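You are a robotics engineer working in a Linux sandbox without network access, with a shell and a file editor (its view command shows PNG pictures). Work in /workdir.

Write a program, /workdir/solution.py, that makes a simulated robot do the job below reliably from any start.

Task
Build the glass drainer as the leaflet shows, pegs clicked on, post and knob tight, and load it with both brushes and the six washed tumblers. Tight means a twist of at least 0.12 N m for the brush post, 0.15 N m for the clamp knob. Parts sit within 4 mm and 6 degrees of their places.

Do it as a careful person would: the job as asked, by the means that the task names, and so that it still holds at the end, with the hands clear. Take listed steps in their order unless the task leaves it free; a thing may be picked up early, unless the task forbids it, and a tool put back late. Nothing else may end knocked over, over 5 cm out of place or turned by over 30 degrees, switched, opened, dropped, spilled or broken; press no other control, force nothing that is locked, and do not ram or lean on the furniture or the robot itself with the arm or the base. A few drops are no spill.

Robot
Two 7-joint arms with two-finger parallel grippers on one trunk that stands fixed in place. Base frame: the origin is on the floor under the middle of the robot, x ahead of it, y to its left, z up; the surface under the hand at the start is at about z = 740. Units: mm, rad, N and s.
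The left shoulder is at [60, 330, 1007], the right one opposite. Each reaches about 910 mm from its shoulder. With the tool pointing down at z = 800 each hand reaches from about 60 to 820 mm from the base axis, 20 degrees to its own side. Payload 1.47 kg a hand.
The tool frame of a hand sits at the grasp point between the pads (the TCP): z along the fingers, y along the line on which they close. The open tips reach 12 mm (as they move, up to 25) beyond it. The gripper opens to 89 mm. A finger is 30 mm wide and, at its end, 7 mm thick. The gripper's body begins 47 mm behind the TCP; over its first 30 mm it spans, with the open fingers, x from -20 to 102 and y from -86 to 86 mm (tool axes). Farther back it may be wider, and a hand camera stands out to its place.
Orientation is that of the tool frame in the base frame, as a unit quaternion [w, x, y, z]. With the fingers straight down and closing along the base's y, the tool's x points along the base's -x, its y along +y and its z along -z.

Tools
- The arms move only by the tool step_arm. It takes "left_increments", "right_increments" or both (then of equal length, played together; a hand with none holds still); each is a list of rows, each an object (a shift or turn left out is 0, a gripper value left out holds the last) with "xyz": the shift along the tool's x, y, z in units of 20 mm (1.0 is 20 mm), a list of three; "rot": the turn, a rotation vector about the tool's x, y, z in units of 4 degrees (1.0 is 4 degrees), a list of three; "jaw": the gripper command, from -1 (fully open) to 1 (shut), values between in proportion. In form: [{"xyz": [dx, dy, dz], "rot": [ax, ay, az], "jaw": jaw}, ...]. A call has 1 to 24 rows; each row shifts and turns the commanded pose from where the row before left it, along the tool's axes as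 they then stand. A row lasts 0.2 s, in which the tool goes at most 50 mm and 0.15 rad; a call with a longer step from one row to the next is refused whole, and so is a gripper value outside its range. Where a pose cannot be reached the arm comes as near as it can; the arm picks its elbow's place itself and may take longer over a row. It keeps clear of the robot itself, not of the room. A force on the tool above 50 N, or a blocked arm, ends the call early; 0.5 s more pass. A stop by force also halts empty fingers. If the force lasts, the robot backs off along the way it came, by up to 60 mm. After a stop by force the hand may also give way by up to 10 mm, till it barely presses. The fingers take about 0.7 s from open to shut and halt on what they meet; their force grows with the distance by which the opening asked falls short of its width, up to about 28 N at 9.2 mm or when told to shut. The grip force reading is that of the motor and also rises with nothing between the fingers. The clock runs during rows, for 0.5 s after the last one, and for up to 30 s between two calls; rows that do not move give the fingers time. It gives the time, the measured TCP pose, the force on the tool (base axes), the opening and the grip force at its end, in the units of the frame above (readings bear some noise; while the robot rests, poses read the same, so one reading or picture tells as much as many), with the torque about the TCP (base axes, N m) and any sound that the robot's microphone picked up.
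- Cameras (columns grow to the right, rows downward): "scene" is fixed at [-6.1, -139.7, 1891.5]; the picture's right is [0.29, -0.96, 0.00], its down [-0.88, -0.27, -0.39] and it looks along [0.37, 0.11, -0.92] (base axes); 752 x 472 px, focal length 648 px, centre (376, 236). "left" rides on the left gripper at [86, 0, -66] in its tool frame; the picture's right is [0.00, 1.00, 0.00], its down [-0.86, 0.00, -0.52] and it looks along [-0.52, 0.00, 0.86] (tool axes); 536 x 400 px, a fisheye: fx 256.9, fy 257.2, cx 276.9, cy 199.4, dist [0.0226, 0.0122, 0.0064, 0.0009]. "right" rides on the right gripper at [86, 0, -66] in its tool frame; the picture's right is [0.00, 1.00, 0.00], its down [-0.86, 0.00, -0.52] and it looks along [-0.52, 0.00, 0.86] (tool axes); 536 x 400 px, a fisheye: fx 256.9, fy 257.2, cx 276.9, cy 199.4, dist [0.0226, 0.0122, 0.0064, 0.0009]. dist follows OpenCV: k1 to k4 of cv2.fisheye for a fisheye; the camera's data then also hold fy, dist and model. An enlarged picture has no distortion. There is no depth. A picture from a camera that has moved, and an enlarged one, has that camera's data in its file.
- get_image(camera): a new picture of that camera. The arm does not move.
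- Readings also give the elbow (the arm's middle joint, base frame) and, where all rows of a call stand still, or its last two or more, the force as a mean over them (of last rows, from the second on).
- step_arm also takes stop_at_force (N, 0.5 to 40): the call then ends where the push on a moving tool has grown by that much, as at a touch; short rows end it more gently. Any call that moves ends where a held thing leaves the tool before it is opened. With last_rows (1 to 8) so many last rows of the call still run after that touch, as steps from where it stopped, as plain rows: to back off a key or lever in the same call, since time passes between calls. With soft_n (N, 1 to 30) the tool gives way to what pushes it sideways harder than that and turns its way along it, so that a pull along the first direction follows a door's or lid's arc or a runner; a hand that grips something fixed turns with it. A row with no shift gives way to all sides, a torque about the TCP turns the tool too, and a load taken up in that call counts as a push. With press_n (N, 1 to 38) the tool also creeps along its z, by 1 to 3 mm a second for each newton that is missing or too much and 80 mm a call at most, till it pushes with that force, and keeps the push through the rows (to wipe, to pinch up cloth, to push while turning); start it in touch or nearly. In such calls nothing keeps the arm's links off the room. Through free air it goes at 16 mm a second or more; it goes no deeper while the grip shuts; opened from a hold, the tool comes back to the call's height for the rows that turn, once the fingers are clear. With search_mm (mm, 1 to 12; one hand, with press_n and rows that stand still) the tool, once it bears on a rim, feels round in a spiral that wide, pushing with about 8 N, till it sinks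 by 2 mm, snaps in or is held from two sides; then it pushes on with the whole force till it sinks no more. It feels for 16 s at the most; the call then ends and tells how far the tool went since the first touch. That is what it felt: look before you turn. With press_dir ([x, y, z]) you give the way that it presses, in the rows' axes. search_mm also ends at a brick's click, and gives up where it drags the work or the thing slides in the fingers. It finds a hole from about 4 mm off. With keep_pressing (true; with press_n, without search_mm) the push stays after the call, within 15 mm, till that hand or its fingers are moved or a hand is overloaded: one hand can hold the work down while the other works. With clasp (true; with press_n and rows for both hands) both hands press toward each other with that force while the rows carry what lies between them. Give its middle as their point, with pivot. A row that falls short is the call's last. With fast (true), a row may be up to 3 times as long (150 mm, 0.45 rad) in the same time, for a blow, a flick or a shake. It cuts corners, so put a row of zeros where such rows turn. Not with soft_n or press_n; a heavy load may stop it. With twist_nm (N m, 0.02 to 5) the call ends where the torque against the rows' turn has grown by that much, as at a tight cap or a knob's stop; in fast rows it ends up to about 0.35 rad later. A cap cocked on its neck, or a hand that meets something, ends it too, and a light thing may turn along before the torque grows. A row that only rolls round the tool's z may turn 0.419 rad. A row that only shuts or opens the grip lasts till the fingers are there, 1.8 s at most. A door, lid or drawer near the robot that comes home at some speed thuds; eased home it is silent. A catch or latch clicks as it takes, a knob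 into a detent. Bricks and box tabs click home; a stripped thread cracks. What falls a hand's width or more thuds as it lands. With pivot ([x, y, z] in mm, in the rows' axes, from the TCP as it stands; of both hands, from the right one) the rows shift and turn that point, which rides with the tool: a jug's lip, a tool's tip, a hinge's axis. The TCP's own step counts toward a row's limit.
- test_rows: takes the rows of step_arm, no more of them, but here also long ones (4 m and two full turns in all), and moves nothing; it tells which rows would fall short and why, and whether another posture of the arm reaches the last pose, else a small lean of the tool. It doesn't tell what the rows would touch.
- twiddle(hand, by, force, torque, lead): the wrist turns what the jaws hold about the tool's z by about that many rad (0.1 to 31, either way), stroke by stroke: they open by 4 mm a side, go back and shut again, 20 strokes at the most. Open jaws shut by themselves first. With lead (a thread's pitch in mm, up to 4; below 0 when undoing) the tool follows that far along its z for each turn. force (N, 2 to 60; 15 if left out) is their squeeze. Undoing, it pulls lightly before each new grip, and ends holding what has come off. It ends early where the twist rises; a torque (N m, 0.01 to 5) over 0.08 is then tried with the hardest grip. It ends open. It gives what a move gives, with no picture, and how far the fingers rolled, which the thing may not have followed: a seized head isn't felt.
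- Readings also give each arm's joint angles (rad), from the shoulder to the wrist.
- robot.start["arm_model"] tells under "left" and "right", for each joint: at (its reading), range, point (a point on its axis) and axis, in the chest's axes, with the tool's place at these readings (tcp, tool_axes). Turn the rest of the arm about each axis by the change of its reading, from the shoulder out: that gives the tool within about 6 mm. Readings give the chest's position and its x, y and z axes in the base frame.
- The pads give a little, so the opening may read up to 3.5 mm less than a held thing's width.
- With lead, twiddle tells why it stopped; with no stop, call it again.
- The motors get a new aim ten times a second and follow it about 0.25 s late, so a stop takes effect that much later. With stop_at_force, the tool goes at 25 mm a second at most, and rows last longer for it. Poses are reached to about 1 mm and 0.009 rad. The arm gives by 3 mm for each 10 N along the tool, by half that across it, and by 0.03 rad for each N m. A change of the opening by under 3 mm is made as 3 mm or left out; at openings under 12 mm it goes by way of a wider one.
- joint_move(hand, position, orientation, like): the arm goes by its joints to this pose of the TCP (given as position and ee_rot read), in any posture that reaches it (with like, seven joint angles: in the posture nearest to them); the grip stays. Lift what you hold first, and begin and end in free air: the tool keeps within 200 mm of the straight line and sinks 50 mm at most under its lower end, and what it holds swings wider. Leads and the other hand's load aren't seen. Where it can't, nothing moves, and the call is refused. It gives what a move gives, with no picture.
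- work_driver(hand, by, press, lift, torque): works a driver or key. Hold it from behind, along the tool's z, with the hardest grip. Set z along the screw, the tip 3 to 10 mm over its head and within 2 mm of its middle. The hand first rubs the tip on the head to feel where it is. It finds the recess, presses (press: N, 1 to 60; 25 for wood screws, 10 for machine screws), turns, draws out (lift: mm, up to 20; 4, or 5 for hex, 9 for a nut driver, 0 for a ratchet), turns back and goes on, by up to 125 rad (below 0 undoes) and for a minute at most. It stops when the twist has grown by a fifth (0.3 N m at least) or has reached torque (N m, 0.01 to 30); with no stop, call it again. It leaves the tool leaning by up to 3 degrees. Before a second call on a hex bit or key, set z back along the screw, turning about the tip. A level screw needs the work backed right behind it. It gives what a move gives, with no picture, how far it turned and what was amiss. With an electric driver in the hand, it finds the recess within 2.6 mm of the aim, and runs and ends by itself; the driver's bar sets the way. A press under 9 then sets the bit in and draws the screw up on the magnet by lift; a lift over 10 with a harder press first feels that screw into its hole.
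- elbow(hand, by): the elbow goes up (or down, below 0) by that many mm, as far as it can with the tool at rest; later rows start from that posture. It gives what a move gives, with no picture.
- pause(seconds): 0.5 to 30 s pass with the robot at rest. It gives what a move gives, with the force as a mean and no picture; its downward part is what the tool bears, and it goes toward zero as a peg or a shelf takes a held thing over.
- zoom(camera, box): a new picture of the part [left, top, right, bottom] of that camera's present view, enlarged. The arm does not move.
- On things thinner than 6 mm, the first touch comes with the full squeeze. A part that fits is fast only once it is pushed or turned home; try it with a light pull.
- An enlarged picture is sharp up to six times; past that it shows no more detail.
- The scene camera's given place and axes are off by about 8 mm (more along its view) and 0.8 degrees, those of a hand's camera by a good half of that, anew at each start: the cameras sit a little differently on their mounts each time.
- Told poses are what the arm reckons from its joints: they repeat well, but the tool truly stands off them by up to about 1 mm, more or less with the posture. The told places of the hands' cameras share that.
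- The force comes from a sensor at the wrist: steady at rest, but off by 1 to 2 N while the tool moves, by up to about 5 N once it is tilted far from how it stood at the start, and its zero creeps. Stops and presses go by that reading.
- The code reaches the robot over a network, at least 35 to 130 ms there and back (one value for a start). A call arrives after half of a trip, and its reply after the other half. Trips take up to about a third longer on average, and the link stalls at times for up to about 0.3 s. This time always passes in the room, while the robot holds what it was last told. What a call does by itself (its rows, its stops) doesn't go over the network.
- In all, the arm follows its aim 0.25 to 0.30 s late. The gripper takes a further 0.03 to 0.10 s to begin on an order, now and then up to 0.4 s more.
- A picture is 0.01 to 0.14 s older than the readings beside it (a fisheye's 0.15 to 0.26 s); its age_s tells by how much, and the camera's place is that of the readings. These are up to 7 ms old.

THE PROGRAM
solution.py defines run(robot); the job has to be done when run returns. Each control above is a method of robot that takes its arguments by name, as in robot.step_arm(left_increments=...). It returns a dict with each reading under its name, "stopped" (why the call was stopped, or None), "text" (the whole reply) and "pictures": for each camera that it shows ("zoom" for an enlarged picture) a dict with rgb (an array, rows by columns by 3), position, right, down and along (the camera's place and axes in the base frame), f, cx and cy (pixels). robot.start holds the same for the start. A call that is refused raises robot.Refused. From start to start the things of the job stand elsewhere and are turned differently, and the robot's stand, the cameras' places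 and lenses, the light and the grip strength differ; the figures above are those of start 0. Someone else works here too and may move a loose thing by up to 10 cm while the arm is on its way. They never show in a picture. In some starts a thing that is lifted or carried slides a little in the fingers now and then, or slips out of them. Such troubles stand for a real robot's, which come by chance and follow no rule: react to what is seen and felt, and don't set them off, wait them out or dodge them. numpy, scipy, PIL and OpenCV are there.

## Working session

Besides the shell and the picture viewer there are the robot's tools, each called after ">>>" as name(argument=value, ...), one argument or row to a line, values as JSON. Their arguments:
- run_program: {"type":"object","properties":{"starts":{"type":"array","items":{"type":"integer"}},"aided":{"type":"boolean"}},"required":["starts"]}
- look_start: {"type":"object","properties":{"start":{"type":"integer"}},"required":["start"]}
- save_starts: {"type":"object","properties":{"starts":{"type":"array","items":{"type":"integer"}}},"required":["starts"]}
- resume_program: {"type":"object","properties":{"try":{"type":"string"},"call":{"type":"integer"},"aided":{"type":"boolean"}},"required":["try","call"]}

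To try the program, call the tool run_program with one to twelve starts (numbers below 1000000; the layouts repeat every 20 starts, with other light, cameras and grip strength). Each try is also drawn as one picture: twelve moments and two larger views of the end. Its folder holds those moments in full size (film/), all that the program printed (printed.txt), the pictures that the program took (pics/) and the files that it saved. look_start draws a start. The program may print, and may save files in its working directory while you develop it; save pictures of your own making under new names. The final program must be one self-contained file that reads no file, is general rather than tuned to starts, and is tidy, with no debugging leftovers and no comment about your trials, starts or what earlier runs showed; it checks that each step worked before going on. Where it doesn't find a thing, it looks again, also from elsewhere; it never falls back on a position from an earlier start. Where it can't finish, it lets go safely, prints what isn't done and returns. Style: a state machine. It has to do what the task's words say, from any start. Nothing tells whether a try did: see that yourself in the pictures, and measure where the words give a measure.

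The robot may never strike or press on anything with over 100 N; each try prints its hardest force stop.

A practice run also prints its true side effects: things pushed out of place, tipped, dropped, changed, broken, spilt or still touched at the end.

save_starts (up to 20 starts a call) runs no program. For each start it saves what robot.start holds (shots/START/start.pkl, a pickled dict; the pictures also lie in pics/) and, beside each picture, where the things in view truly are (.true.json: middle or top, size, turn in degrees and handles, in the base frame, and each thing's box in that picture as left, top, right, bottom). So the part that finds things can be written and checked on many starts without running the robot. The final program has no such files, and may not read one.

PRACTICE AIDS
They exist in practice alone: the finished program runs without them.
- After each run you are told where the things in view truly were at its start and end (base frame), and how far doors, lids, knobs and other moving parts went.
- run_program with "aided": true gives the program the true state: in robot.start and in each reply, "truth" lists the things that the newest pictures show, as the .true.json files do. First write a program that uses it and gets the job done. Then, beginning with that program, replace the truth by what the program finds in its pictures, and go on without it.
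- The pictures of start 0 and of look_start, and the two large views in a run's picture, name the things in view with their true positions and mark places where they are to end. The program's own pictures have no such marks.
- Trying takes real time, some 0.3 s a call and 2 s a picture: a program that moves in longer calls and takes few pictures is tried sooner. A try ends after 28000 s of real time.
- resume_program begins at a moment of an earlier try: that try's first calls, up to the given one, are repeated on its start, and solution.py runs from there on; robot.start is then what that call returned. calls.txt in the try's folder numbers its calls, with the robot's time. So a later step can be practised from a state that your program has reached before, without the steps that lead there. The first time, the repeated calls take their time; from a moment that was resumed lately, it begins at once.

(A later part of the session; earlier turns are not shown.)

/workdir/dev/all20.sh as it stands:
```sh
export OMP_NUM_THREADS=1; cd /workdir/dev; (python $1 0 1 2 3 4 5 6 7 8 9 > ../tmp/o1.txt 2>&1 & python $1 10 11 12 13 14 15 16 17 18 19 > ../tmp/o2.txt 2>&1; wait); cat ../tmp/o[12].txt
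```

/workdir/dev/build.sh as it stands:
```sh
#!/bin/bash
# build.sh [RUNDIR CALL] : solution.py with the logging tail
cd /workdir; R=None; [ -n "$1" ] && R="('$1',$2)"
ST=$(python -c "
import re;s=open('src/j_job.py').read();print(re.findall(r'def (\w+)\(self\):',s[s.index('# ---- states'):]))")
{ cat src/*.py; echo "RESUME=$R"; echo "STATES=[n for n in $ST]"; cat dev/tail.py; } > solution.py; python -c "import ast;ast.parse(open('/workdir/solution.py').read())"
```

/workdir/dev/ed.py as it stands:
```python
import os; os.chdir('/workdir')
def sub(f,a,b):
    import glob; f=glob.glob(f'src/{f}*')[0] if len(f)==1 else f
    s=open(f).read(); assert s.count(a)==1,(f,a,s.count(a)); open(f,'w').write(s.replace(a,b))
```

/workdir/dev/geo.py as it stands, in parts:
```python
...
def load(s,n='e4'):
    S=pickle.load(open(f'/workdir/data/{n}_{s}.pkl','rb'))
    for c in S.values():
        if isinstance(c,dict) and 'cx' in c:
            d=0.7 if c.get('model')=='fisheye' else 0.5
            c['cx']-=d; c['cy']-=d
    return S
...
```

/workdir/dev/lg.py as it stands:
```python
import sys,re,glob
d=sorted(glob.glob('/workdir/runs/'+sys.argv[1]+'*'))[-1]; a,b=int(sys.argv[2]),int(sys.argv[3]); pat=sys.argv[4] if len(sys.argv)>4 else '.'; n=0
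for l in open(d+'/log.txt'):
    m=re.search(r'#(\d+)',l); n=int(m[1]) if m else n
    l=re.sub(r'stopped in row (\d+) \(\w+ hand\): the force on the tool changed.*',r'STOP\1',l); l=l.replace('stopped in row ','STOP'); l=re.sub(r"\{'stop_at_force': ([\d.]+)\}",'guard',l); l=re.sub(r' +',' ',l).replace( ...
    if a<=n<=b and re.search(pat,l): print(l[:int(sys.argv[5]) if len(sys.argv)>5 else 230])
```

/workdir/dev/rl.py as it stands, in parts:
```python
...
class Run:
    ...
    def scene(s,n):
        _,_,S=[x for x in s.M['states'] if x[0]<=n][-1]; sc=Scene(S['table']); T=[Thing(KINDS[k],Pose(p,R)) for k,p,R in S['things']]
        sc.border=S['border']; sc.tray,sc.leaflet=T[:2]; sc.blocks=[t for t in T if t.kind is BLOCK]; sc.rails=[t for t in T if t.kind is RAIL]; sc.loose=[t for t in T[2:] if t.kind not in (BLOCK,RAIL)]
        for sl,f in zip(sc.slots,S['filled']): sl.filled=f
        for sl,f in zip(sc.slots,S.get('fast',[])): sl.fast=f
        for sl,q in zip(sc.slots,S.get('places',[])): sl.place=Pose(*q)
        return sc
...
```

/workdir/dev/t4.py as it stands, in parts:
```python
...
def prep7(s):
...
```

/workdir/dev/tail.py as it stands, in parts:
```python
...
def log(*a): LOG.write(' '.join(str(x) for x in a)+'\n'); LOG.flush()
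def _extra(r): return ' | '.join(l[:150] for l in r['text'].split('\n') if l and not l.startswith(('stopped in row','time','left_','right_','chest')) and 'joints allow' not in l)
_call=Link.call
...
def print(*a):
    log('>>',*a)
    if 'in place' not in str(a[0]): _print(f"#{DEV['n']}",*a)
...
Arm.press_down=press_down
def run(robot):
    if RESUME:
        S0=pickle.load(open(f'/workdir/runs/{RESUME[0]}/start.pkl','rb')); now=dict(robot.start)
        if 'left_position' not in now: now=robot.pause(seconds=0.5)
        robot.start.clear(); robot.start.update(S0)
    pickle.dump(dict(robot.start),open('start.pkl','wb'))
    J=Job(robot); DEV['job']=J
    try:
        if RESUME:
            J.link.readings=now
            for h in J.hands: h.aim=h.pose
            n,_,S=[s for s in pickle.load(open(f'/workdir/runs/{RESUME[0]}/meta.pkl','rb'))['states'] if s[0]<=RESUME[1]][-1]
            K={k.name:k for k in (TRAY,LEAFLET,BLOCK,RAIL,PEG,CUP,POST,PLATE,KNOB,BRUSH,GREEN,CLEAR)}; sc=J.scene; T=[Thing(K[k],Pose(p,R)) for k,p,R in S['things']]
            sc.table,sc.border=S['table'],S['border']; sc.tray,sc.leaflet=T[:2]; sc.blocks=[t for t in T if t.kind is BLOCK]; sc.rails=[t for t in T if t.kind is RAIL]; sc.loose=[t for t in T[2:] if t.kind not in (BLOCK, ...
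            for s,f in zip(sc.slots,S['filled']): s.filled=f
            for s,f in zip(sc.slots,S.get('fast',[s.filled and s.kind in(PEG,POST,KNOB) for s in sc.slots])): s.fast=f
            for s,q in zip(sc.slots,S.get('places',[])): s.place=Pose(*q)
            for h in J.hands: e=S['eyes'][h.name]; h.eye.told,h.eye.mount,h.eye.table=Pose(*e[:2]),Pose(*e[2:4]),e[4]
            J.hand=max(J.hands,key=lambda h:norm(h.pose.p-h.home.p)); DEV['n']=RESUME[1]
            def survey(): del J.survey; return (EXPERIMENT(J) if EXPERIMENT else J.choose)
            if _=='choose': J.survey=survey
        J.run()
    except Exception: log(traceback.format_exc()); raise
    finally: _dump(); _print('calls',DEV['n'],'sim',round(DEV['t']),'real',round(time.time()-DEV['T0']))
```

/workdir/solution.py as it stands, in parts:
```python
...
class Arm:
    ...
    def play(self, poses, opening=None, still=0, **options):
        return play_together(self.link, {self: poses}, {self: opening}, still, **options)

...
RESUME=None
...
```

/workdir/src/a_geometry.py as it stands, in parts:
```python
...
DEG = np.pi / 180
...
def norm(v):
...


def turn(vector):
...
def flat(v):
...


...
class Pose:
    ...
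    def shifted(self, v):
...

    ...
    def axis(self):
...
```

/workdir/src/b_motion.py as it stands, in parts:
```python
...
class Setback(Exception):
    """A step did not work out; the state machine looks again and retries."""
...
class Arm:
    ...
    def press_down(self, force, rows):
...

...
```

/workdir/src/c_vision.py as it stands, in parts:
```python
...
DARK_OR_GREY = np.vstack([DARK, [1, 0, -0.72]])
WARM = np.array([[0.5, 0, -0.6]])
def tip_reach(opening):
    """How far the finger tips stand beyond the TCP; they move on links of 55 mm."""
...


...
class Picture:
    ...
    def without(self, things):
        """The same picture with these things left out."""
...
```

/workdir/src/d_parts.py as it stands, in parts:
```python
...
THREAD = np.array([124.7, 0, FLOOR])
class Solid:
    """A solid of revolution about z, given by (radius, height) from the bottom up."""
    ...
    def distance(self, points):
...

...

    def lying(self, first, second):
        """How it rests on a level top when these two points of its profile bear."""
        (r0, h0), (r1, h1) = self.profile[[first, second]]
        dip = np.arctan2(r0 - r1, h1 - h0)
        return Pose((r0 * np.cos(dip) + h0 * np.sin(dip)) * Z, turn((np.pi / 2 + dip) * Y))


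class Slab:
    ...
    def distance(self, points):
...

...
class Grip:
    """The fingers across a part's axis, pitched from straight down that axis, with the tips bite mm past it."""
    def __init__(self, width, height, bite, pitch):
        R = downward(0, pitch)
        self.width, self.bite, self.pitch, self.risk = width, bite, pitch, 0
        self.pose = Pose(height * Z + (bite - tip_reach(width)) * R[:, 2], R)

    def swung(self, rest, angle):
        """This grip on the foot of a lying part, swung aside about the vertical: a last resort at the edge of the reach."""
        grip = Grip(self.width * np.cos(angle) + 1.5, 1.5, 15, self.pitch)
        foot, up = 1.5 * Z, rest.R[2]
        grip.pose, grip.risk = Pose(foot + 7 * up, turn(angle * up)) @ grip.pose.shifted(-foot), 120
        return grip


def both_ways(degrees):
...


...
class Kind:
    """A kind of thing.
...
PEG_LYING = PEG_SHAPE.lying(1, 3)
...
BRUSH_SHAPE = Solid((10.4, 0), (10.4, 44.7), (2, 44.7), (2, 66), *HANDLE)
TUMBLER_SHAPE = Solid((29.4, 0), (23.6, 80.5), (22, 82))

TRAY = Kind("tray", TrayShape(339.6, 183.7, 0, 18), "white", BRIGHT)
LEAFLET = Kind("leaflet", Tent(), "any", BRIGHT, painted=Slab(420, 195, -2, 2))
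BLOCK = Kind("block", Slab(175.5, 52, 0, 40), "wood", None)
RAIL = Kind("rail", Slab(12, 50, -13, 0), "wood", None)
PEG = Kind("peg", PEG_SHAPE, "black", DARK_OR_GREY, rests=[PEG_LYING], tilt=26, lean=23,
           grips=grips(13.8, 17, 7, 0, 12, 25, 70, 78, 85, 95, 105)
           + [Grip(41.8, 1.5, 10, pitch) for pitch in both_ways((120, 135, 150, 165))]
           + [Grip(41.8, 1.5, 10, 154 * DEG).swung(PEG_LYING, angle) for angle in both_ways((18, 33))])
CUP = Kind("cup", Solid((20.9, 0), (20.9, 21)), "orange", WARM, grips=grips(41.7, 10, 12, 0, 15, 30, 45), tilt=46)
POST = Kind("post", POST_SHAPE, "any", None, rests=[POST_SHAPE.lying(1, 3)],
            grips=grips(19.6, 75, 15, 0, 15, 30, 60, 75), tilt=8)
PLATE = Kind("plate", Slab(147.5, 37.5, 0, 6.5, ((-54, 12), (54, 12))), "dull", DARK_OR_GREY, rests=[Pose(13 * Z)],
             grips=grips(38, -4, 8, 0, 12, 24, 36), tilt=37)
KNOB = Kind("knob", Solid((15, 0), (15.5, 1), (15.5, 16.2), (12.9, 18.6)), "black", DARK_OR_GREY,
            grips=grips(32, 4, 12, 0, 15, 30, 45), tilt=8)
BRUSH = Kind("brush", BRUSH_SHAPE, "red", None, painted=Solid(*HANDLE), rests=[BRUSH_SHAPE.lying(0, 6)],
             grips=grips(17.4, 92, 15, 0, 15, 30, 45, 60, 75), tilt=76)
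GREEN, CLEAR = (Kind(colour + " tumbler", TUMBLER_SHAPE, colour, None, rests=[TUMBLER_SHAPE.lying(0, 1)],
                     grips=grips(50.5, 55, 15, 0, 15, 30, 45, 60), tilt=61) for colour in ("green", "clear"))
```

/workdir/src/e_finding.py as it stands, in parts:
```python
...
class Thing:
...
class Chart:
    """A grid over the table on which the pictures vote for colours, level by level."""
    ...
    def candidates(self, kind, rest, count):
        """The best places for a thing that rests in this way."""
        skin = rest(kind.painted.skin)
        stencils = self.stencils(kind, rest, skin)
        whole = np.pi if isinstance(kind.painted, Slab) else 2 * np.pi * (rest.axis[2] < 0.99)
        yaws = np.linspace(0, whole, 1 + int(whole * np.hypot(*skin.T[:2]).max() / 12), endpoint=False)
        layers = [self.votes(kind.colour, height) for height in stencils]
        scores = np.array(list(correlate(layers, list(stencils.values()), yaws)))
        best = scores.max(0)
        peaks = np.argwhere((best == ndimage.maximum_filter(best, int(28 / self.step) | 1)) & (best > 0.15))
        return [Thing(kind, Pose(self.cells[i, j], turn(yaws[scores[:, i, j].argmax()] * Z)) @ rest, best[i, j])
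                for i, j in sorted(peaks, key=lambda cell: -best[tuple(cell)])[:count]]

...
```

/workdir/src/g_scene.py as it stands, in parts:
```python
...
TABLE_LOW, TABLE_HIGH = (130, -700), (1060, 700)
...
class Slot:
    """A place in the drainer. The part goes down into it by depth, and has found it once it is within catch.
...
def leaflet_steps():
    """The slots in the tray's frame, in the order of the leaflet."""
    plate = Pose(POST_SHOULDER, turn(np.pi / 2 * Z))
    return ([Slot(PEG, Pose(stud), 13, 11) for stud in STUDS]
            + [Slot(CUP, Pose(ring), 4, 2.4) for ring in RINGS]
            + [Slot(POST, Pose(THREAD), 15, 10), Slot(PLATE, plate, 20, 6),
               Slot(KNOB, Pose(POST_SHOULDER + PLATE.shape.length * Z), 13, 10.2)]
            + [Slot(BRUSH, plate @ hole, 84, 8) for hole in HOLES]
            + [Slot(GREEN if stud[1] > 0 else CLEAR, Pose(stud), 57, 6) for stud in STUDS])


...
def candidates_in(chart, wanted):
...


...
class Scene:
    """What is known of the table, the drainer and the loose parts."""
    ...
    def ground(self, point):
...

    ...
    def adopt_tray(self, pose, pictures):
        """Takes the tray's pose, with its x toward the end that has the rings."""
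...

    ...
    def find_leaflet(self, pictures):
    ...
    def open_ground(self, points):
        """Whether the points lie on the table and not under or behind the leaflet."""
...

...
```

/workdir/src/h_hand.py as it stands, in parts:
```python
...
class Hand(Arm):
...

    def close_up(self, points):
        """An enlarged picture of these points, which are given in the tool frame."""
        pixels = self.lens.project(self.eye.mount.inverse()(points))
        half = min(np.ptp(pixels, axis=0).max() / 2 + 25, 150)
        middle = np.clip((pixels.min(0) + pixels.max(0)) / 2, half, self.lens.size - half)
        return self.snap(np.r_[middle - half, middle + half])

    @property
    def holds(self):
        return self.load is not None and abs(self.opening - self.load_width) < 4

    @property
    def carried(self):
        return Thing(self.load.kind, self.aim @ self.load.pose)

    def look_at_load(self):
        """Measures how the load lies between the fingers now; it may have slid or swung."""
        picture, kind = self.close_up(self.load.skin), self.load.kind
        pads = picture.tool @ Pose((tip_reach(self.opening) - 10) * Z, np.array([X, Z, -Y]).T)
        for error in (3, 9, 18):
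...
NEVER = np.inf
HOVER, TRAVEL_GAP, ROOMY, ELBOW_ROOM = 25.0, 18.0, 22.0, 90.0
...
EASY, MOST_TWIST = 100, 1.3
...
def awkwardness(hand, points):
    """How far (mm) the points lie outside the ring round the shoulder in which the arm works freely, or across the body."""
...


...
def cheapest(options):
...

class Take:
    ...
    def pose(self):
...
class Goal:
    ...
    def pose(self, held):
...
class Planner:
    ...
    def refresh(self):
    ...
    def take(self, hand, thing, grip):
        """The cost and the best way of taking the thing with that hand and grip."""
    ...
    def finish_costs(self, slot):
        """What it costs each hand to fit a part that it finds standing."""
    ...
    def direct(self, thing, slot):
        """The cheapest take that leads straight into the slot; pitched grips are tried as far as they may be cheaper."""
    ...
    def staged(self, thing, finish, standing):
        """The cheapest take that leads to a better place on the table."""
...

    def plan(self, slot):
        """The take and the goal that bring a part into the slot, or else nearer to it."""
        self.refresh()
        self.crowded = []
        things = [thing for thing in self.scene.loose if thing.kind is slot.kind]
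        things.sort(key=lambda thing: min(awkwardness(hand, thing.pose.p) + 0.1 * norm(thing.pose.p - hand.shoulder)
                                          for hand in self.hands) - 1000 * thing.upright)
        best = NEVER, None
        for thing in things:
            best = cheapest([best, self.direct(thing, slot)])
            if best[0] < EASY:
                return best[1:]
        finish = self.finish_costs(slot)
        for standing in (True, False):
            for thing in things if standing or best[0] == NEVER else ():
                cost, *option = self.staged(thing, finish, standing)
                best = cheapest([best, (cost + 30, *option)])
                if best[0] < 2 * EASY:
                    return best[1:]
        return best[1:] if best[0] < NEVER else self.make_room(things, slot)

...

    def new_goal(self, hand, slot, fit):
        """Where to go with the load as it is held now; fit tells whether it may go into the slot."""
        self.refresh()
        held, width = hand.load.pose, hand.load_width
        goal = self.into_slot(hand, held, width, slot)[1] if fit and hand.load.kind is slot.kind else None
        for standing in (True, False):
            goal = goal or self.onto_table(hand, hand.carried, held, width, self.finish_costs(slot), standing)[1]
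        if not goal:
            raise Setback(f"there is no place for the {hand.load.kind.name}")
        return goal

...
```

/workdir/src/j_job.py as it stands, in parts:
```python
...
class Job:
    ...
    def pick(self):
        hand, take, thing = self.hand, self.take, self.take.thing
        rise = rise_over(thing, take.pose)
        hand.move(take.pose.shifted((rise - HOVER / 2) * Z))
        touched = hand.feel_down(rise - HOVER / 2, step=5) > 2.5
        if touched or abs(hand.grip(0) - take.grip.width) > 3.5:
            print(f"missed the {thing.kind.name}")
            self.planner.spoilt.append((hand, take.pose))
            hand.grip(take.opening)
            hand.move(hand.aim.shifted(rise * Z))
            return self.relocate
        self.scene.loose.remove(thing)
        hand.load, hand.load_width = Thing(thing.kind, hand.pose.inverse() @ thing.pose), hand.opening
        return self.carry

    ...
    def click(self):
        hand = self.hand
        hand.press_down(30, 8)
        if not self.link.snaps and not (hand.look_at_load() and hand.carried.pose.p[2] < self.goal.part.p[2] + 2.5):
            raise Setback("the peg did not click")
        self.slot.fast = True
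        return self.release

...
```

```bash
cd /workdir/dev; python - <<'EOF'
from ed import sub
sub('d','''        self.width, self.bite, self.pitch, self.risk = width, bite, pitch, 0
        self.pose = Pose(height * Z + (bite - tip_reach(width)) * R[:, 2], R)

    def swung(self, rest, angle):
        """This grip on the foot of a lying part, swung aside about the vertical: a last resort at the edge of the reach."""
        grip = Grip(self.width * np.cos(angle) + 1.5, 1.5, 15, self.pitch)
        foot, up = 1.5 * Z, rest.R[2]
        grip.pose, grip.risk = Pose(foot + 7 * up, turn(angle * up)) @ grip.pose.shifted(-foot), 120
        return grip
''','''        self.width, self.bite, self.pitch, self.play, self.risk = width, bite, pitch, 3.5, 0
        self.pose = Pose(height * Z + (bite - tip_reach(width)) * R[:, 2], R)


class Snatch(Grip):
    """A grip on a lying part, swung aside about the vertical: a last resort at the edge of the reach. Any hold will do."""

    def __init__(self, width, height, rest, angle):
        super().__init__(width, height, 15, 154 * DEG)
        up = rest.R[2]
        self.pose = Pose(height * Z + 7 * up, turn(angle * up)) @ self.pose.shifted(-height * Z)
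        self.play, self.risk = width - 3, 120
''')
sub('d','''           + [Grip(41.8, 1.5, 10, 154 * DEG).swung(PEG_LYING, angle) for angle in both_ways((18, 33))])''',
'''           + [Snatch(40, 1.5, PEG_LYING, angle) for angle in both_ways((18, 33, 48))]
           + [Snatch(60, 28, PEG_LYING, angle) for angle in both_ways((70, 90, 110))])''')
sub('j','abs(hand.grip(0) - take.grip.width) > 3.5','abs(hand.grip(0) - take.grip.width) > take.grip.play')
sub('d','''    def lying(self, first, second):''','''    @property
    def inverted(self):
        return Pose(self.length * Z, turn(np.pi * Y))

    def lying(self, first, second):''')
sub('d','''TUMBLER_SHAPE = ''','''CUP_SHAPE = Solid((20.9, 0), (20.9, 21))
KNOB_SHAPE = Solid((15, 0), (15.5, 1), (15.5, 16.2), (12.9, 18.6))
TUMBLER_SHAPE = ''')
sub('d','''CUP = Kind("cup", Solid((20.9, 0), (20.9, 21)), "orange", WARM, grips=grips(41.7, 10, 12, 0, 15, 30, 45), tilt=46)''',
'''CUP = Kind("cup", CUP_SHAPE, "orange", WARM, rests=[CUP_SHAPE.lying(0, 1)],
           grips=grips(41.7, 10, 12, 0, 15, 30, 45, 60), tilt=46)''')
sub('d','''KNOB = Kind("knob", Solid((15, 0), (15.5, 1), (15.5, 16.2), (12.9, 18.6)), "black", DARK_OR_GREY,
            grips=grips(32, 4, 12, 0, 15, 30, 45), tilt=8)''','''KNOB = Kind("knob", KNOB_SHAPE, "black", DARK_OR_GREY, rests=[KNOB_SHAPE.lying(1, 2)],
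            grips=grips(32, 4, 12, 0, 15, 30, 45, 60), tilt=8)''')
sub('d','''GREEN, CLEAR = (Kind(colour + " tumbler", TUMBLER_SHAPE, colour, None, rests=[TUMBLER_SHAPE.lying(0, 1)],
                     grips=grips(50.5, 55, 15, 0, 15, 30, 45, 60), tilt=61) for colour in ("green", "clear"))''',
'''GREEN, CLEAR = (Kind(colour + " tumbler", TUMBLER_SHAPE, colour, None, tilt=61,
                     rests=[TUMBLER_SHAPE.inverted, TUMBLER_SHAPE.lying(0, 1)],
                     grips=grips(50.5, 55, 15, 0, 15, 30, 45, 60)
                     + [Grip(56, 20, 15, pitch) for pitch in both_ways((120, 135, 150))])
                for colour in ("green", "clear"))''')
sub('e','2 * np.pi * (rest.axis[2] < 0.99)','2 * np.pi * (abs(rest.axis[2]) < 0.99)')
sub('g','Slot(CUP, Pose(ring), 4, 2.4)','Slot(CUP, Pose(ring), 4, 3.2)')
sub('g','Slot(POST, Pose(THREAD), 15, 10)','Slot(POST, Pose(THREAD), 15, 11)')
sub('g','13, 10.2)','13, 11.5)')
sub('j','''        hand.press_down(30, 8)
        if not self.link.snaps''','''        for force in (18, 24, 30):
            if not self.link.snaps:
                hand.press_down(force, 7)
        if not self.link.snaps''')
s=open('src/h_hand.py').read(); i=s.index('    def plan(self'); j=s.index('    def new_goal(')
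open('src/h_hand.py','w').write(s[:i]+'''    def fetch(self, things, slot):
        """The cost, take and goal that bring one of the things into the slot, or else nearer to it."""
        best = NEVER, None
        for thing in things:
            best = cheapest([best, self.direct(thing, slot)])
            if best[0] < EASY:
                return best
        finish = self.finish_costs(slot)
        for standing in (True, False):
            for thing in things if standing or best[0] == NEVER else ():
                cost, *option = self.staged(thing, finish, standing)
                best = cheapest([best, (cost + 30, *option)])
                if best[0] < 2 * EASY:
                    return best
        return best

    def aside(self, thing):
        """The cost, take and goal that get a thing out of the way."""
        anywhere = dict.fromkeys(self.hands, 0)
        standing = self.staged(thing, anywhere, True)
        return standing if standing[0] < NEVER else self.staged(thing, anywhere, False)

    def ways(self, slot):
        """What may be done next for the slot, the most pressing first: clear the tray, fetch a part, make room round one."""
        loose, self.crowded = self.scene.loose, []
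        for thing in loose:
            if self.scene.ground(thing.middle) > self.scene.table:
                yield self.fetch([thing], slot) if thing.kind is slot.kind else self.aside(thing)
        parts = [thing for thing in loose if thing.kind is slot.kind]
        parts.sort(key=lambda thing: min(awkwardness(hand, thing.pose.p) + 0.1 * norm(thing.pose.p - hand.shoulder)
                                         for hand in self.hands) - 1000 * thing.upright)
        yield self.fetch(parts, slot)
        pairs = [(part.distance(other.skin).min(), part, other) for part in parts for other in loose if other not in parts]
        for gap, part, neighbour in sorted(pairs, key=lambda pair: pair[0]):
            if gap < ELBOW_ROOM:
                self.crowded = [part]
                yield self.aside(neighbour)

    def plan(self, slot):
        self.refresh()
        for cost, *take_and_goal in self.ways(slot):
            if cost < NEVER:
                return take_and_goal
        raise Setback(f"no {slot.kind.name} is to be had")

'''+s[j:])
EOF
cd /workdir/dev; cat > t9.py <<'EOF'
from t4 import *
def odd(s):
    P,E,T=prep7(s); V=list(P.values()); tb,b,old=pickle.load(open(f'/workdir/data/g7_{s}.pkl','rb')); t0=time.time()
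    sc=Scene(740); sc.adopt_tray(T,[p for p in V if p.bend is None]); sc.find_leaflet(V); V=[p.without([sc.leaflet]) for p in V]
    chart=Chart(V,sc.table,TABLE_LOW,TABLE_HIGH,4); chart.allowed=sc.open_ground(chart.cells)&(sc.ground(chart.cells)==sc.table)
    C=candidates_in(chart,{CUP:2,KNOB:1,GREEN:3,CLEAR:3,BRUSH:2}); out=[]
    for K in (CUP,KNOB,BRUSH,GREEN,CLEAR):
        r=[]; true=[Thing(K,Pose(p,R)) for n,p,R in old if n==K.name]
        for t in true:
            near=[c for c in C if c.kind is K and norm(flat(c.middle-t.middle))<35]; q=lambda f:max([c.score*c.support for c in near if f(c.pose.axis[2])],default=0)
            u=q(lambda z:z>.9); r.append((u,q(lambda z:z<-.9)/u,q(lambda z:abs(z)<.9)/u))
        far=max([c.score*c.support for c in C if c.kind is K and all(norm(flat(c.middle-Thing(KK[n],Pose(p,R)).middle))>35 for n,p,R in old[2:] if n==K.name)],default=0)
        r=np.array(r); out.append(f'{K.name[:3]} {r[:,0].min():.2f} i{r[:,1].max():.2f} l{r[:,2].max():.2f} f{far:.2f}')
    print(s,f't{time.time()-t0:.0f}',' | '.join(out),flush=True)
KK={k.name:k for k in (TRAY,LEAFLET,BLOCK,RAIL,PEG,CUP,POST,PLATE,KNOB,BRUSH,GREEN,CLEAR)}
for s in map(int,sys.argv[1:]): odd(s)
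EOF
cd /workdir; time bash dev/all20.sh t9.py
```

```text
0 t21 cup 0.68 i0.00 l0.53 f0.11 | kno 0.85 i0.00 l0.47 f0.42 | bru 0.60 i0.00 l0.21 f0.10 | gre 0.51 i0.54 l0.27 f0.00 | cle 0.26 i0.61 l0.53 f0.06
1 t19 cup 0.68 i0.00 l0.42 f0.18 | kno 0.84 i0.00 l0.40 f0.38 | bru 0.68 i0.00 l0.11 f0.06 | gre 0.55 i0.52 l0.32 f0.00 | cle 0.32 i0.67 l0.49 f0.11
2 t17 cup 0.68 i0.00 l0.41 f0.14 | kno 0.83 i0.00 l0.41 f0.40 | bru 0.66 i0.00 l0.00 f0.00 | gre 0.46 i0.48 l0.39 f0.00 | cle 0.28 i0.57 l0.38 f0.11
3 t16 cup 0.63 i0.00 l0.38 f0.16 | kno 0.84 i0.00 l0.49 f0.39 | bru 0.67 i0.00 l0.00 f0.00 | gre 0.53 i0.51 l0.40 f0.00 | cle 0.29 i0.73 l0.53 f0.09
4 t19 cup 0.58 i0.00 l0.45 f0.13 | kno 0.80 i0.00 l0.44 f0.43 | bru 0.72 i0.00 l0.06 f0.05 | gre 0.52 i0.48 l0.40 f0.00 | cle 0.26 i0.63 l0.45 f0.05
5 t20 cup 0.70 i0.00 l0.51 f0.19 | kno 0.82 i0.00 l0.43 f0.42 | bru 0.68 i0.00 l0.10 f0.10 | gre 0.51 i0.54 l0.39 f0.00 | cle 0.28 i0.74 l0.55 f0.08
6 t19 cup 0.70 i0.00 l0.42 f0.13 | kno 0.88 i0.00 l0.47 f0.42 | bru 0.64 i0.00 l0.12 f0.08 | gre 0.53 i0.60 l0.33 f0.00 | cle 0.30 i0.73 l0.54 f0.07
7 t18 cup 0.67 i0.00 l0.36 f0.12 | kno 0.85 i0.00 l0.45 f0.36 | bru 0.70 i0.00 l0.10 f0.06 | gre 0.50 i0.53 l0.44 f0.00 | cle 0.32 i0.61 l0.51 f0.09
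8 t17 cup 0.70 i0.00 l0.55 f0.16 | kno 0.88 i0.00 l0.54 f0.39 | bru 0.67 i0.00 l0.00 f0.00 | gre 0.50 i0.52 l0.36 f0.00 | cle 0.29 i0.63 l0.56 f0.12
9 t14 cup 0.66 i0.00 l0.46 f0.15 | kno 0.72 i0.00 l0.00 f0.47 | bru 0.68 i0.00 l0.06 f0.00 | gre 0.44 i0.57 l0.46 f0.00 | cle 0.30 i0.71 l0.46 f0.08
10 t20 cup 0.67 i0.00 l0.58 f0.18 | kno 0.84 i0.00 l0.48 f0.36 | bru 0.70 i0.00 l0.00 f0.00 | gre 0.57 i0.55 l0.41 f0.00 | cle 0.38 i0.62 l0.44 f0.09
11 t20 cup 0.64 i0.00 l0.49 f0.13 | kno 0.88 i0.00 l0.43 f0.36 | bru 0.67 i0.00 l0.12 f0.00 | gre 0.51 i0.49 l0.44 f0.00 | cle 0.26 i0.61 l0.38 f0.07
12 t16 cup 0.58 i0.00 l0.45 f0.18 | kno 0.83 i0.00 l0.41 f0.39 | bru 0.65 i0.00 l0.00 f0.00 | gre 0.43 i0.58 l0.47 f0.00 | cle 0.33 i0.66 l0.48 f0.09
13 t16 cup 0.64 i0.00 l0.38 f0.16 | kno 0.81 i0.00 l0.40 f0.35 | bru 0.64 i0.00 l0.00 f0.00 | gre 0.52 i0.49 l0.35 f0.00 | cle 0.32 i0.64 l0.49 f0.09
14 t19 cup 0.68 i0.00 l0.45 f0.16 | kno 0.85 i0.00 l0.50 f0.35 | bru 0.64 i0.00 l0.16 f0.06 | gre 0.54 i0.57 l0.38 f0.00 | cle 0.30 i0.67 l0.61 f0.07
15 t17 cup 0.68 i0.00 l0.49 f0.13 | kno 0.84 i0.00 l0.47 f0.39 | bru 0.63 i0.00 l0.00 f0.00 | gre 0.48 i0.65 l0.43 f0.00 | cle 0.27 i0.72 l0.50 f0.10
16 t16 cup 0.67 i0.00 l0.47 f0.21 | kno 0.81 i0.00 l0.47 f0.39 | bru 0.65 i0.00 l0.00 f0.10 | gre 0.53 i0.54 l0.43 f0.00 | cle 0.34 i0.63 l0.50 f0.07
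17 t15 cup 0.73 i0.00 l0.42 f0.12 | kno 0.82 i0.00 l0.41 f0.37 | bru 0.66 i0.00 l0.12 f0.10 | gre 0.47 i0.58 l0.47 f0.00 | cle 0.25 i0.69 l0.55 f0.07
18 t14 cup 0.67 i0.00 l0.41 f0.13 | kno 0.86 i0.00 l0.50 f0.41 | bru 0.70 i0.00 l0.00 f0.00 | gre 0.46 i0.52 l0.48 f0.00 | cle 0.29 i0.55 l0.70 f0.05
19 t16 cup 0.76 i0.00 l0.41 f0.14 | kno 0.88 i0.00 l0.48 f0.33 | bru 0.70 i0.00 l0.05 f0.09 | gre 0.51 i0.59 l0.37 f0.00 | cle 0.27 i0.78 l0.43 f0.04
real	3m3.848s
user	5m29.031s
sys	0m21.365s
```

```bash
cd /workdir; python - <<'EOF'
s=open('dev/tail.py').read()
s=s.replace("def run(robot):\n    if RESUME:","""_go=Arm.go; DROPS=[]
def go(self,poses,opening=None):
    if DEV['state']=='carry' and self.load and self.load.kind in DROPS and len(poses)>8:
        DROPS.remove(self.load.kind); k=int(DEV['rng'].integers(2,len(poses)-3)); _go(self,poses[:k]); self.play(poses[k:k+3],self.load_width+10)
        print('TEST DROP',self.load.kind.name,'at',poses[k].p.round()); raise Setback('test drop')
    _go(self,poses,opening)
Arm.go=go
def run(robot):
    DEV['rng']=np.random.default_rng(int(abs(robot.start.get('left_position',[1])[0])*10)+int(time.time())%1000); DROPS[:]=[k for k in (CUP,POST,PLATE,KNOB,BRUSH,GREEN,CLEAR) if DEV['rng'].random()<DROP_SHARE]
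    if RESUME:""")
s=s.replace("""and 'joints allow' not in l)""","""and 'joints allow' not in l and not l.startswith('stops so far'))""")
open('dev/tail.py','w').write(s)
s=open('dev/build.sh').read().replace('echo "RESUME=$R";','echo "RESUME=$R; DROP_SHARE=${DROP:-0}";'); open('dev/build.sh','w').write(s)
EOF
cd dev; export OMP_NUM_THREADS=1; (python fake.py 15 99999 2>/dev/null > ../tmp/o1.txt & python fake.py 16 99999 2>/dev/null > ../tmp/o2.txt; wait); cat ../tmp/o[12].txt; cd ..; DROP=0.4 bash dev/build.sh; grep -n "^RESUME" solution.py
```

```text
15 t61 rows2107 pegR85^ pegR pegR78^ pegR pegR-120_ pegR78^ pegR pegR-120_ pegR78^(tw1.6) pegR pegR120_ pegR78^ pegR pegR154_ pegR85^ pegR12 cupR15 cupR30 posR^ posL plaL knoL bruL15 bruR15 greL15 greL greL cleL30 cleL15 cleL (126, 'pegR154_ take')
16 t41 rows1825 pegR85^ pegR pegR85^ pegR pegR78^ pegR pegR78^ pegR pegR78^ pegR pegR-120_ pegR78^ pegR cupR cupR posR greL^ greL^ plaR knoR bruR bruR-15 greL greL greL cleL cleL cleL15 (111, 'pegR85^ take')
1932:RESUME=None; DROP_SHARE=0.4
```

>>> run_program(
  starts=[43,46,58],
)

```text
start 43: the program ran to its end; ended at 1473 s after 681 calls; force stops 0; side effects: none; picture: runs/027_start43/film.png
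truly, at the start (base frame, mm): 
truly, at the end (base frame, mm): 
#326 post tightened to 0.26 N m
#415 knob tightened to 0.26 N m
#420 the plate's holes are 1.5 mm off their places
#430 TEST DROP brush at [ 532. -413.  948.]
#430 setback in carry: test drop
#497 TEST DROP green tumbler at [589.  77. 909.]
#497 setback in carry: test drop
#571 setback in choose: no green tumbler is to be had
#608 setback in choose: no green tumbler is to be had
#644 setback in choose: no green tumbler is to be had
#680 setback in choose: no green tumbler is to be had
#681 not done: 1 x green tumbler, 3 x clear tumbler
calls 681 sim 1473 real 2756

start 46: the program ran to its end; ended at 1370 s after 638 calls; force stops 0; side effects: none; picture: runs/027_start46/film.png
truly, at the start (base frame, mm): 
truly, at the end (base frame, mm): drainer base middle [453.0, -57.0, 751.0], turned 101.0 degrees; washed tumbler middle [403.0, -26.0, 793.0], turned -87.0 degrees; washed tumbler middle [435.0, -187.0, 793.0], turned -113.0 degrees; washed tumbler middle [419.0, -107.0, 793.0], turned -111.0 degrees; washed tumbler middle [502.0, -90.0, 793.0], turned -61.0 degrees; washed tumbler middle [521.0, -170.0, 793.0], turned -49.0 degrees; washed tumbler middle [486.0, -10.0, 793.0], turned -66.0 degrees; brush arm middle [430.0, 66.0, 861.0], turned -80.0 degrees; drip cup middle [483.0, 76.0, 763.0], turned -2.0 degrees; glass brush middle [484.0, 75.0, 842.0], turned -172.0 degrees; drip cup middle [376.0, 55.0, 763.0], turned 37.0 degrees; glass brush middle [377.0, 57.0, 842.0], turned 8.0 degrees; draining peg middle [488.0, -11.0, 782.0], turned 3.0 degrees; brush post middle [429.0, 66.0, 814.0], turned -64.0 degrees; clamp knob middle [429.0, 66.0, 875.0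], turned -158.0 degrees; parts block middle [341.0, -366.0, 760.0], turned -95.0 degrees
#344 post tightened to 0.27 N m
#435 knob tightened to 0.25 N m
#440 the plate's holes are 1.8 mm off their places
#490 TEST DROP green tumbler at [ 383.  177. 1013.]
#490 setback in carry: test drop
#562 the green tumbler has slid in the fingers
#638 done
calls 638 sim 1370 real 2439

start 58: the program ran to its end; ended at 1558 s after 733 calls; force stops 0; side effects: none; picture: runs/027_start58/film.png
truly, at the start (base frame, mm): 
truly, at the end (base frame, mm): 
#110 the peg has slid in the fingers
#186 setback in carry: the right arm did not get there: stopped in row 17 (right hand): the held thing left the tool; the commanded pose is now the measured one
#214 the peg has slid in the fingers
#217 the peg has slid in the fingers
#303 the peg has slid in the fingers
#324 setback in set_down: the left arm did not get there: out of reach
#370 TEST DROP cup at [292.  87. 817.]
#370 setback in carry: test drop
#481 post tightened to 0.26 N m
#492 TEST DROP plate at [370. 456. 884.]
#492 setback in carry: test drop
#539 TEST DROP knob at [308. 435. 826.]
#539 setback in carry: test drop
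#622 knob tightened to 0.22 N m
#627 the plate's holes are 1.7 mm off their places
#638 TEST DROP brush at [ 452. -126.  932.]
#638 setback in carry: test drop
#677 setback in choose: no brush is to be had
#695 setback in choose: no brush is to be had
#714 setback in choose: no brush is to be had
#731 setback in choose: no brush is to be had
#733 not done: 1 x brush, 3 x green tumbler, 3 x clear tumbler
calls 733 sim 1558 real 2933
```

```bash
cd /workdir; python dev/lg.py 027_start43 425 572 'plan|found|>>' 260; echo; python dev/lg.py 027_start58 630 680 'plan|found|>>' 260; for s in 43 46 58; do grep -h "press_n': [123][0-9]" runs/027_start$s/log.txt | sed -E "s/.*press_n': ([0-9]+).*F \[(.*)\](.*)/\1:\2\3/; s/ +/ /g; s/heard: //" | tr '\n' ';'; echo; done; rm -f tmp/*.png; ls runs/027_start43/film; python - <<'EOF'
import cv2,glob,numpy as np
ims=[cv2.imread(sorted(glob.glob(f'/workdir/runs/027_start{s}/film/*'))[-1]) for s in (43,58)]
print([i.shape for i in ims]); cv2.imwrite('/workdir/tmp/a.png',np.hstack(ims))
EOF
```

```text
>> TEST DROP brush at [532. -413. 948.]
>> setback in carry: test drop
 found bru(628,-300,740):0.76/0.92 bru_(534,-427,751):0.87/0.78 gre(558,263,740):0.71/0.92 gre(679,183,740):0.65/0.94 gre(448,107,740):0.65/0.94 cle(539,412,740):0.56/0.68 cle(659,412,740):0.57/0.65 cle(658,279,740):0.52/0.45 blo(464,-382,740):0.92/0.92
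 plan right pitch 0 [628. -300.4 740.1] -> [544.6 -184.1 780.1] slot
 plan right pitch 75 [533.9 -427.1 750.5] -> [651.4 -184.7 779.1] slot
 plan left pitch 0 [448. 107.2 740.1] -> [643.8 65.5 751.] slot
>> TEST DROP green tumbler at [589. 77. 909.]
>> setback in carry: test drop
 found gre(558,263,740):0.67/0.94 gre(678,183,740):0.65/0.90 cle(539,412,740):0.61/0.69 cle(658,410,740):0.56/0.64 cle(657,280,740):0.53/0.61 blo(464,-383,740):0.91/0.98
 found gre(558,263,740):0.69/0.97 gre(679,183,740):0.64/0.94 cle(538,411,740):0.61/0.67 cle(659,412,740):0.57/0.71 cle(657,280,740):0.54/0.60 blo(464,-383,740):0.91/0.95
 plan left pitch 0 [557.9 263. 740.1] -> [645.1 65.8 751.9] slot
 plan left pitch 0 [678.5 182.8 740.1] -> [643.5 -17.3 751.1] slot
>> setback in choose: no green tumbler is to be had

 plan left pitch 0 [444.8 -172.3 740.1] -> [503.5 228.7 779.] slot
>> TEST DROP brush at [452. -126. 932.]
>> setback in carry: test drop
 found bru(447,-159,740):0.79/0.93 bru_(620,-140,750):0.80/0.78 gre(461,341,740):0.64/0.84 gre(457,431,740):0.65/0.82 gre(551,338,740):0.65/0.82 cle(510,526,740):0.62/0.70 cle(648,456,740):0.56/0.58 cle(695,293,740):0.55/0.55 blo(380,-209,740):0.84/0.82
 plan left pitch 0 [447.1 -158.9 740.1] -> [502.6 229.6 779.5] slot
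>> setback in choose: no brush is to be had
18:-8.6 4.1 16.3 snap;18:-8.9 -3.7 15.7 snap;18:-9.3 -2.9 16.7 snap;18:-9.3 -5.8 17.6 snap;18:-6.7 -3.7 16.6 snap;18:-6.9 -3.5 16. snap;
18:-8. -2.9 17.9 snap;18:-6.8 -5.2 19.1 snap;18:-6.7 -5.7 19.5 snap;18:-6.9 -4.1 18.2 snap;18:-4.6 4.1 13.8 snap;18:-4.3 4. 11.8 snap;
18:-7.9 -6.5 19. snap;18:-5.3 -5.1 17.4 snap;18:-4.9 -8.4 16.9 snap;18:-6.7 -7.4 18.2 snap;18:-4.1 4. 15.4 snap;18:-4.7 1.2 13. snap;
00_0s.png
01_44s.png
02_71s.png
03_146s.png
04_217s.png
05_315s.png
06_389s.png
07_540s.png
08_852s.png
09_1165s.png
10_1297s.png
11_1473s.png
[(400, 640, 3), (400, 640, 3)]
```

View /workdir/tmp/a.png

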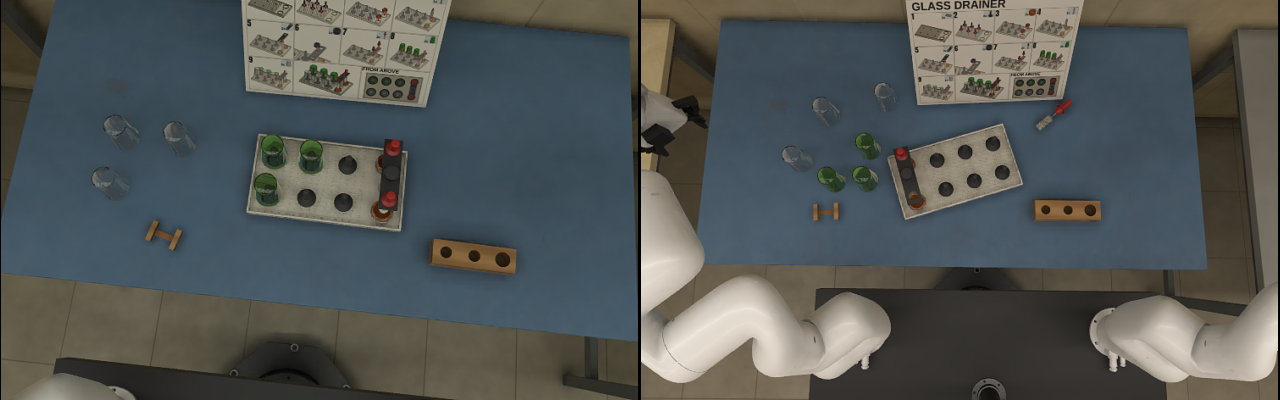

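```bash
cd /workdir; python dev/lg.py 027_start58 312 345 '^==|fit|plan|>>|reach|STOP' 200; echo; python dev/lg.py 027_start58 366 560 'plan|found|>>' 130; echo; python dev/lg.py 027_start46 488 580 'plan|found|>>|fit.*green' 190; echo;  python dev/lg.py 027_start43 468 490 'fit|gap|>>' 150; python dev/lg.py 027_start58 100 305 '>>|fit.*e(3|9|18) .*rot \[[^]]*[ -]([5-9]|[1-9][0-9])\.' 150
```

```text
== pick #313 t626 real1002 peg
== carry #316 t632 real1009 peg
 fit 45 peg pic61 e3 sup 0.00 tool-d [0. 0. 0.] mid [0. 0. 0.] rot [0. 0. 0.] at [301.6 -36.6 772.5]
 fit 46 peg pic61 e9 sup 0.00 tool-d [0. 0. 0.] mid [0. 0. 0.] rot [0. 0. 0.] at [301.6 -36.6 772.5]
 fit 47 peg pic61 e18 sup 0.00 tool-d [0. 0. 0.] mid [0. 0. 0.] rot [0. 0. 0.] at [301.6 -36.6 772.5]
== set_down #320 t639 real1023 peg
 #322 t642 4 L guard [297.9 -41. 787.5] w 13.7 F [-0.4 -0.3 2.] STOP4
 #324 t644 5 L [298.5 -40.8 841.6] w 35.5 F [-0.2 -0.2 1.4] left hand out of reach, approached as far as the arm can: row 5 (row 5: the arm would meet the other arm; short by 3.0 mm and 0.0 rad)
!! setback the left arm did not get there: out of reach
>> setback in set_down: the left arm did not get there: out of reach
== recover #324 t644 real1028 peg
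== survey #324 t644 real1028 peg
 #325 t645 24 L [298.5 -40.8 841.4] w 35.5 F [-0.1 -0.3 1.4] left hand out of reach, approached as far as the arm can: row 1 (row 1: the arm would meet the other arm; short by 14.0 mm and 0.0 rad)
 #326 t646 7 L [298.5 -40.9 841.5] w 35.5 F [-0.2 -0.5 1.3] left hand out of reach, approached as far as the arm can: row 1 (row 1: the arm would meet the other arm; short by 16.0 mm and 0.0 rad)
 fit 48 tray pic62 e3 sup 0.99 tool-d [0.3 -0.2 -0.7] mid [0.3 -0.2 -0.7] rot [0. 0. -0.1] at [492.7 98. 740.8]
== choose #344 t667 real1076 peg
 plan left pitch 0 [300.3 -38.8 740.1] -> [522.6 147.8 751.6] slot
== approach #344 t667 real1077 peg
 fit 49 peg pic70 e10 sup 1.00 tool-d [0.6 -0. 0.] mid [0.6 -0. 0.] rot [0. 0. -0.] at [300.6 -39.3 740.1]

>> TEST DROP cup at [292. 87. 817.]
>> setback in carry: test drop
 found pos(380,-269,746):1.00/0.72 kno(284,470,740):0.87/1.00 bru(445,-172,740):0.80/0.93 cup(289,89,740):0.84/0.84 cup(296,205,74
 plan left pitch -15 [288.5 88.7 740.1] -> [405. 201.9 751.7] slot
 plan left pitch -15 [296. 205.3 740.1] -> [509.7 232.4 751.1] slot
 plan left pitch 0 [380.2 -269.3 745.7] -> [457.7 216.9 750.8] slot
>> post tightened to 0.26 N m
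 plan left pitch -36 [370.8 448.1 753.1] -> [457.2 217. 856.4] slot
>> TEST DROP plate at [370. 456. 884.]
>> setback in carry: test drop
 found kno(284,470,740):0.87/1.00 bru(445,-172,740):0.77/0.94 pla(370,451,753):0.74/0.89 bru_(621,-140,750):0.80/0.70 gre(551,338,
 plan left pitch -36 [370.5 450.9 753.1] -> [456.9 217.6 856.9] slot
 plan left pitch 0 [284.2 470. 740.1] -> [457.3 217.5 863.] slot
>> TEST DROP knob at [308. 435. 826.]
>> setback in carry: test drop
 found kno(292,459,740):0.89/1.00 bru(445,-172,740):0.80/0.90 bru_(620,-139,750):0.80/0.72 gre(457,431,740):0.65/0.87 gre(461,340,
 plan left pitch 0 [291.7 459.1 740.1] -> [456.9 217.7 863.6] slot

>> TEST DROP green tumbler at [383. 177. 1013.]
>> setback in carry: test drop
 found gre(404,271,740):0.68/0.88 gre(524,188,740):0.68/0.73 gre(382,177,740):0.60/0.82 cle(376,399,740):0.67/0.59 cle(505,281,740):0.64/0.61 cle(492,409,740):0.59/0.49 blo(341,-367,740):0.8
 plan right pitch 0 [381.8 177.3 739.8] -> [435. -188.4 750.8] slot
 fit 75 green tumbler pic82 e10 sup 0.94 tool-d [0. 0.6 -0.] mid [0. 0.6 -0.] rot [-0. 0. 4.7] at [382.3 177. 739.8]
 fit 76 green tumbler pic83 e3 sup 0.92 tool-d [-0.4 0.8 0.2] mid [-1. 0.5 0.2] rot [-0.4 0.9 0.] at [436.3 -189.5 833.6]
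 fit 79 green tumbler pic85 e4 sup 0.94 tool-d [0.6 -1.1 0.1] mid [0.6 -1.1 0.1] rot [0.4 0. -2.3] at [434.7 -186.9 750.6]
 plan left pitch 0 [403.8 271. 739.8] -> [418.9 -107.6 750.6] slot
 fit 80 green tumbler pic86 e10 sup 0.88 tool-d [-0.3 -0. -0.] mid [-0.3 -0. -0.] rot [-0. -0. 0.] at [403.5 271. 739.8]
 fit 81 green tumbler pic87 e3 sup 0.88 tool-d [-0.4 -0.1 0.5] mid [-1.1 0.1 0.5] rot [0.2 1.1 -0.] at [418.9 -107.4 830.7]
 fit 84 green tumbler pic89 e4 sup 0.88 tool-d [0. 0.1 0.] mid [0. 0.1 0.] rot [0. -0. -0.1] at [419.4 -107. 750.8]
 plan left pitch 0 [523.9 187.9 739.8] -> [403.9 -26.3 750.8] slot
 fit 85 green tumbler pic90 e10 sup 0.95 tool-d [0.1 0.4 0.] mid [0.1 0.4 0.] rot [-0. -0. 0.5] at [523.7 187.5 739.8]
 fit 86 green tumbler pic91 e3 sup 0.94 tool-d [0.1 -1.5 2.1] mid [-4.5 -1. 2.4] rot [0.6 6.5 -0.1] at [404.7 -25.4 828.6]
>> the green tumbler has slid in the fingers
 fit 87 green tumbler pic92 e3 sup 0.86 tool-d [-0.3 -0. -1.4] mid [2.9 -0.2 -1.7] rot [-0.3 -4.4 0.1] at [403.8 -27. 834.1]
 fit 90 green tumbler pic94 e4 sup 0.92 tool-d [-0.7 -0. -0.1] mid [-0.7 -0. -0.1] rot [-0. 0. 0.] at [403.1 -26.1 750.8]
 plan left pitch 0 [492.5 409.4 739.8] -> [519.3 -171.3 750.8] slot

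 fit 66 brush pic76 e10 sup 0.80 tool-d [-6.3 1. 1.6] mid [-6.3 1.1 1.6] rot [0. 0. 0.1] at [533. -420.6 750.5]
 fit 67 brush pic77 e3 sup 0.86 tool-d [5.7 -0.3 -0.9] mid [4.8 -0.2 -4.1] rot [0. 3.2 0.1] at [651.2 -183.6 892.8]
 fit 68 tray pic78 e3 sup 1.00 tool-d [0.6 -0.3 1.4] mid [0.6 -0.3 1.4] rot [-0. 0. 0.] at [598.6 -57. 740.4]
 gap brush 5N before 1.7 after 1.5 off [0.3 -0.5]
 fit 69 tray pic79 e3 sup 0.94 tool-d [-1.9 -0.2 -0.4] mid [-1.9 -0.2 -0.4] rot [-0. 0. 0.] at [598.9 -58.9 740.2]
 fit 70 brush pic79 e4 sup 0.75 tool-d [0.2 0.2 0.] mid [0.2 0.2 0.] rot [0. -0. -0.] at [651. -185.1 779.]
 fit 71 green tumbler pic80 e10 sup 0.94 tool-d [-0.3 0.6 0.] mid [-0.3 0.6 0.] rot [0. -0. 5.5] at [447.4 106.8 740.1]
 fit 11 peg pic23 e3 sup 1.00 tool-d [-0.6 -0.2 3.8] mid [0. -0.2 0.9] rot [0.1 6.1 -0.1] at [488.8 -279.2 783.1]
>> the peg has slid in the fingers
>> setback in carry: the right arm did not get there: STOP17 (right hand): the held thing left the tool; the commanded pose is now the measured one
 fit 28 peg pic44 e9 sup 0.69 tool-d [-4.4 0.7 -8.8] mid [-15.6 0.6 -3.7] rot [-0.2 24.9 0.1] at [570.5 -11.7 799.3]
>> the peg has slid in the fingers
 fit 29 peg pic45 e3 sup 0.97 tool-d [0.8 0.1 0.3] mid [3.2 -0.1 -1.3] rot [-0.2 -5.7 0.2] at [554.8 -208.6 772.]
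>> the peg has slid in the fingers
 fit 42 peg pic58 e3 sup 0.79 tool-d [-1. 0.2 5.6] mid [-0.3 0.4 1.6] rot [-0.1 8.2 0.2] at [319.3 16.9 781.7]
>> the peg has slid in the fingers
```

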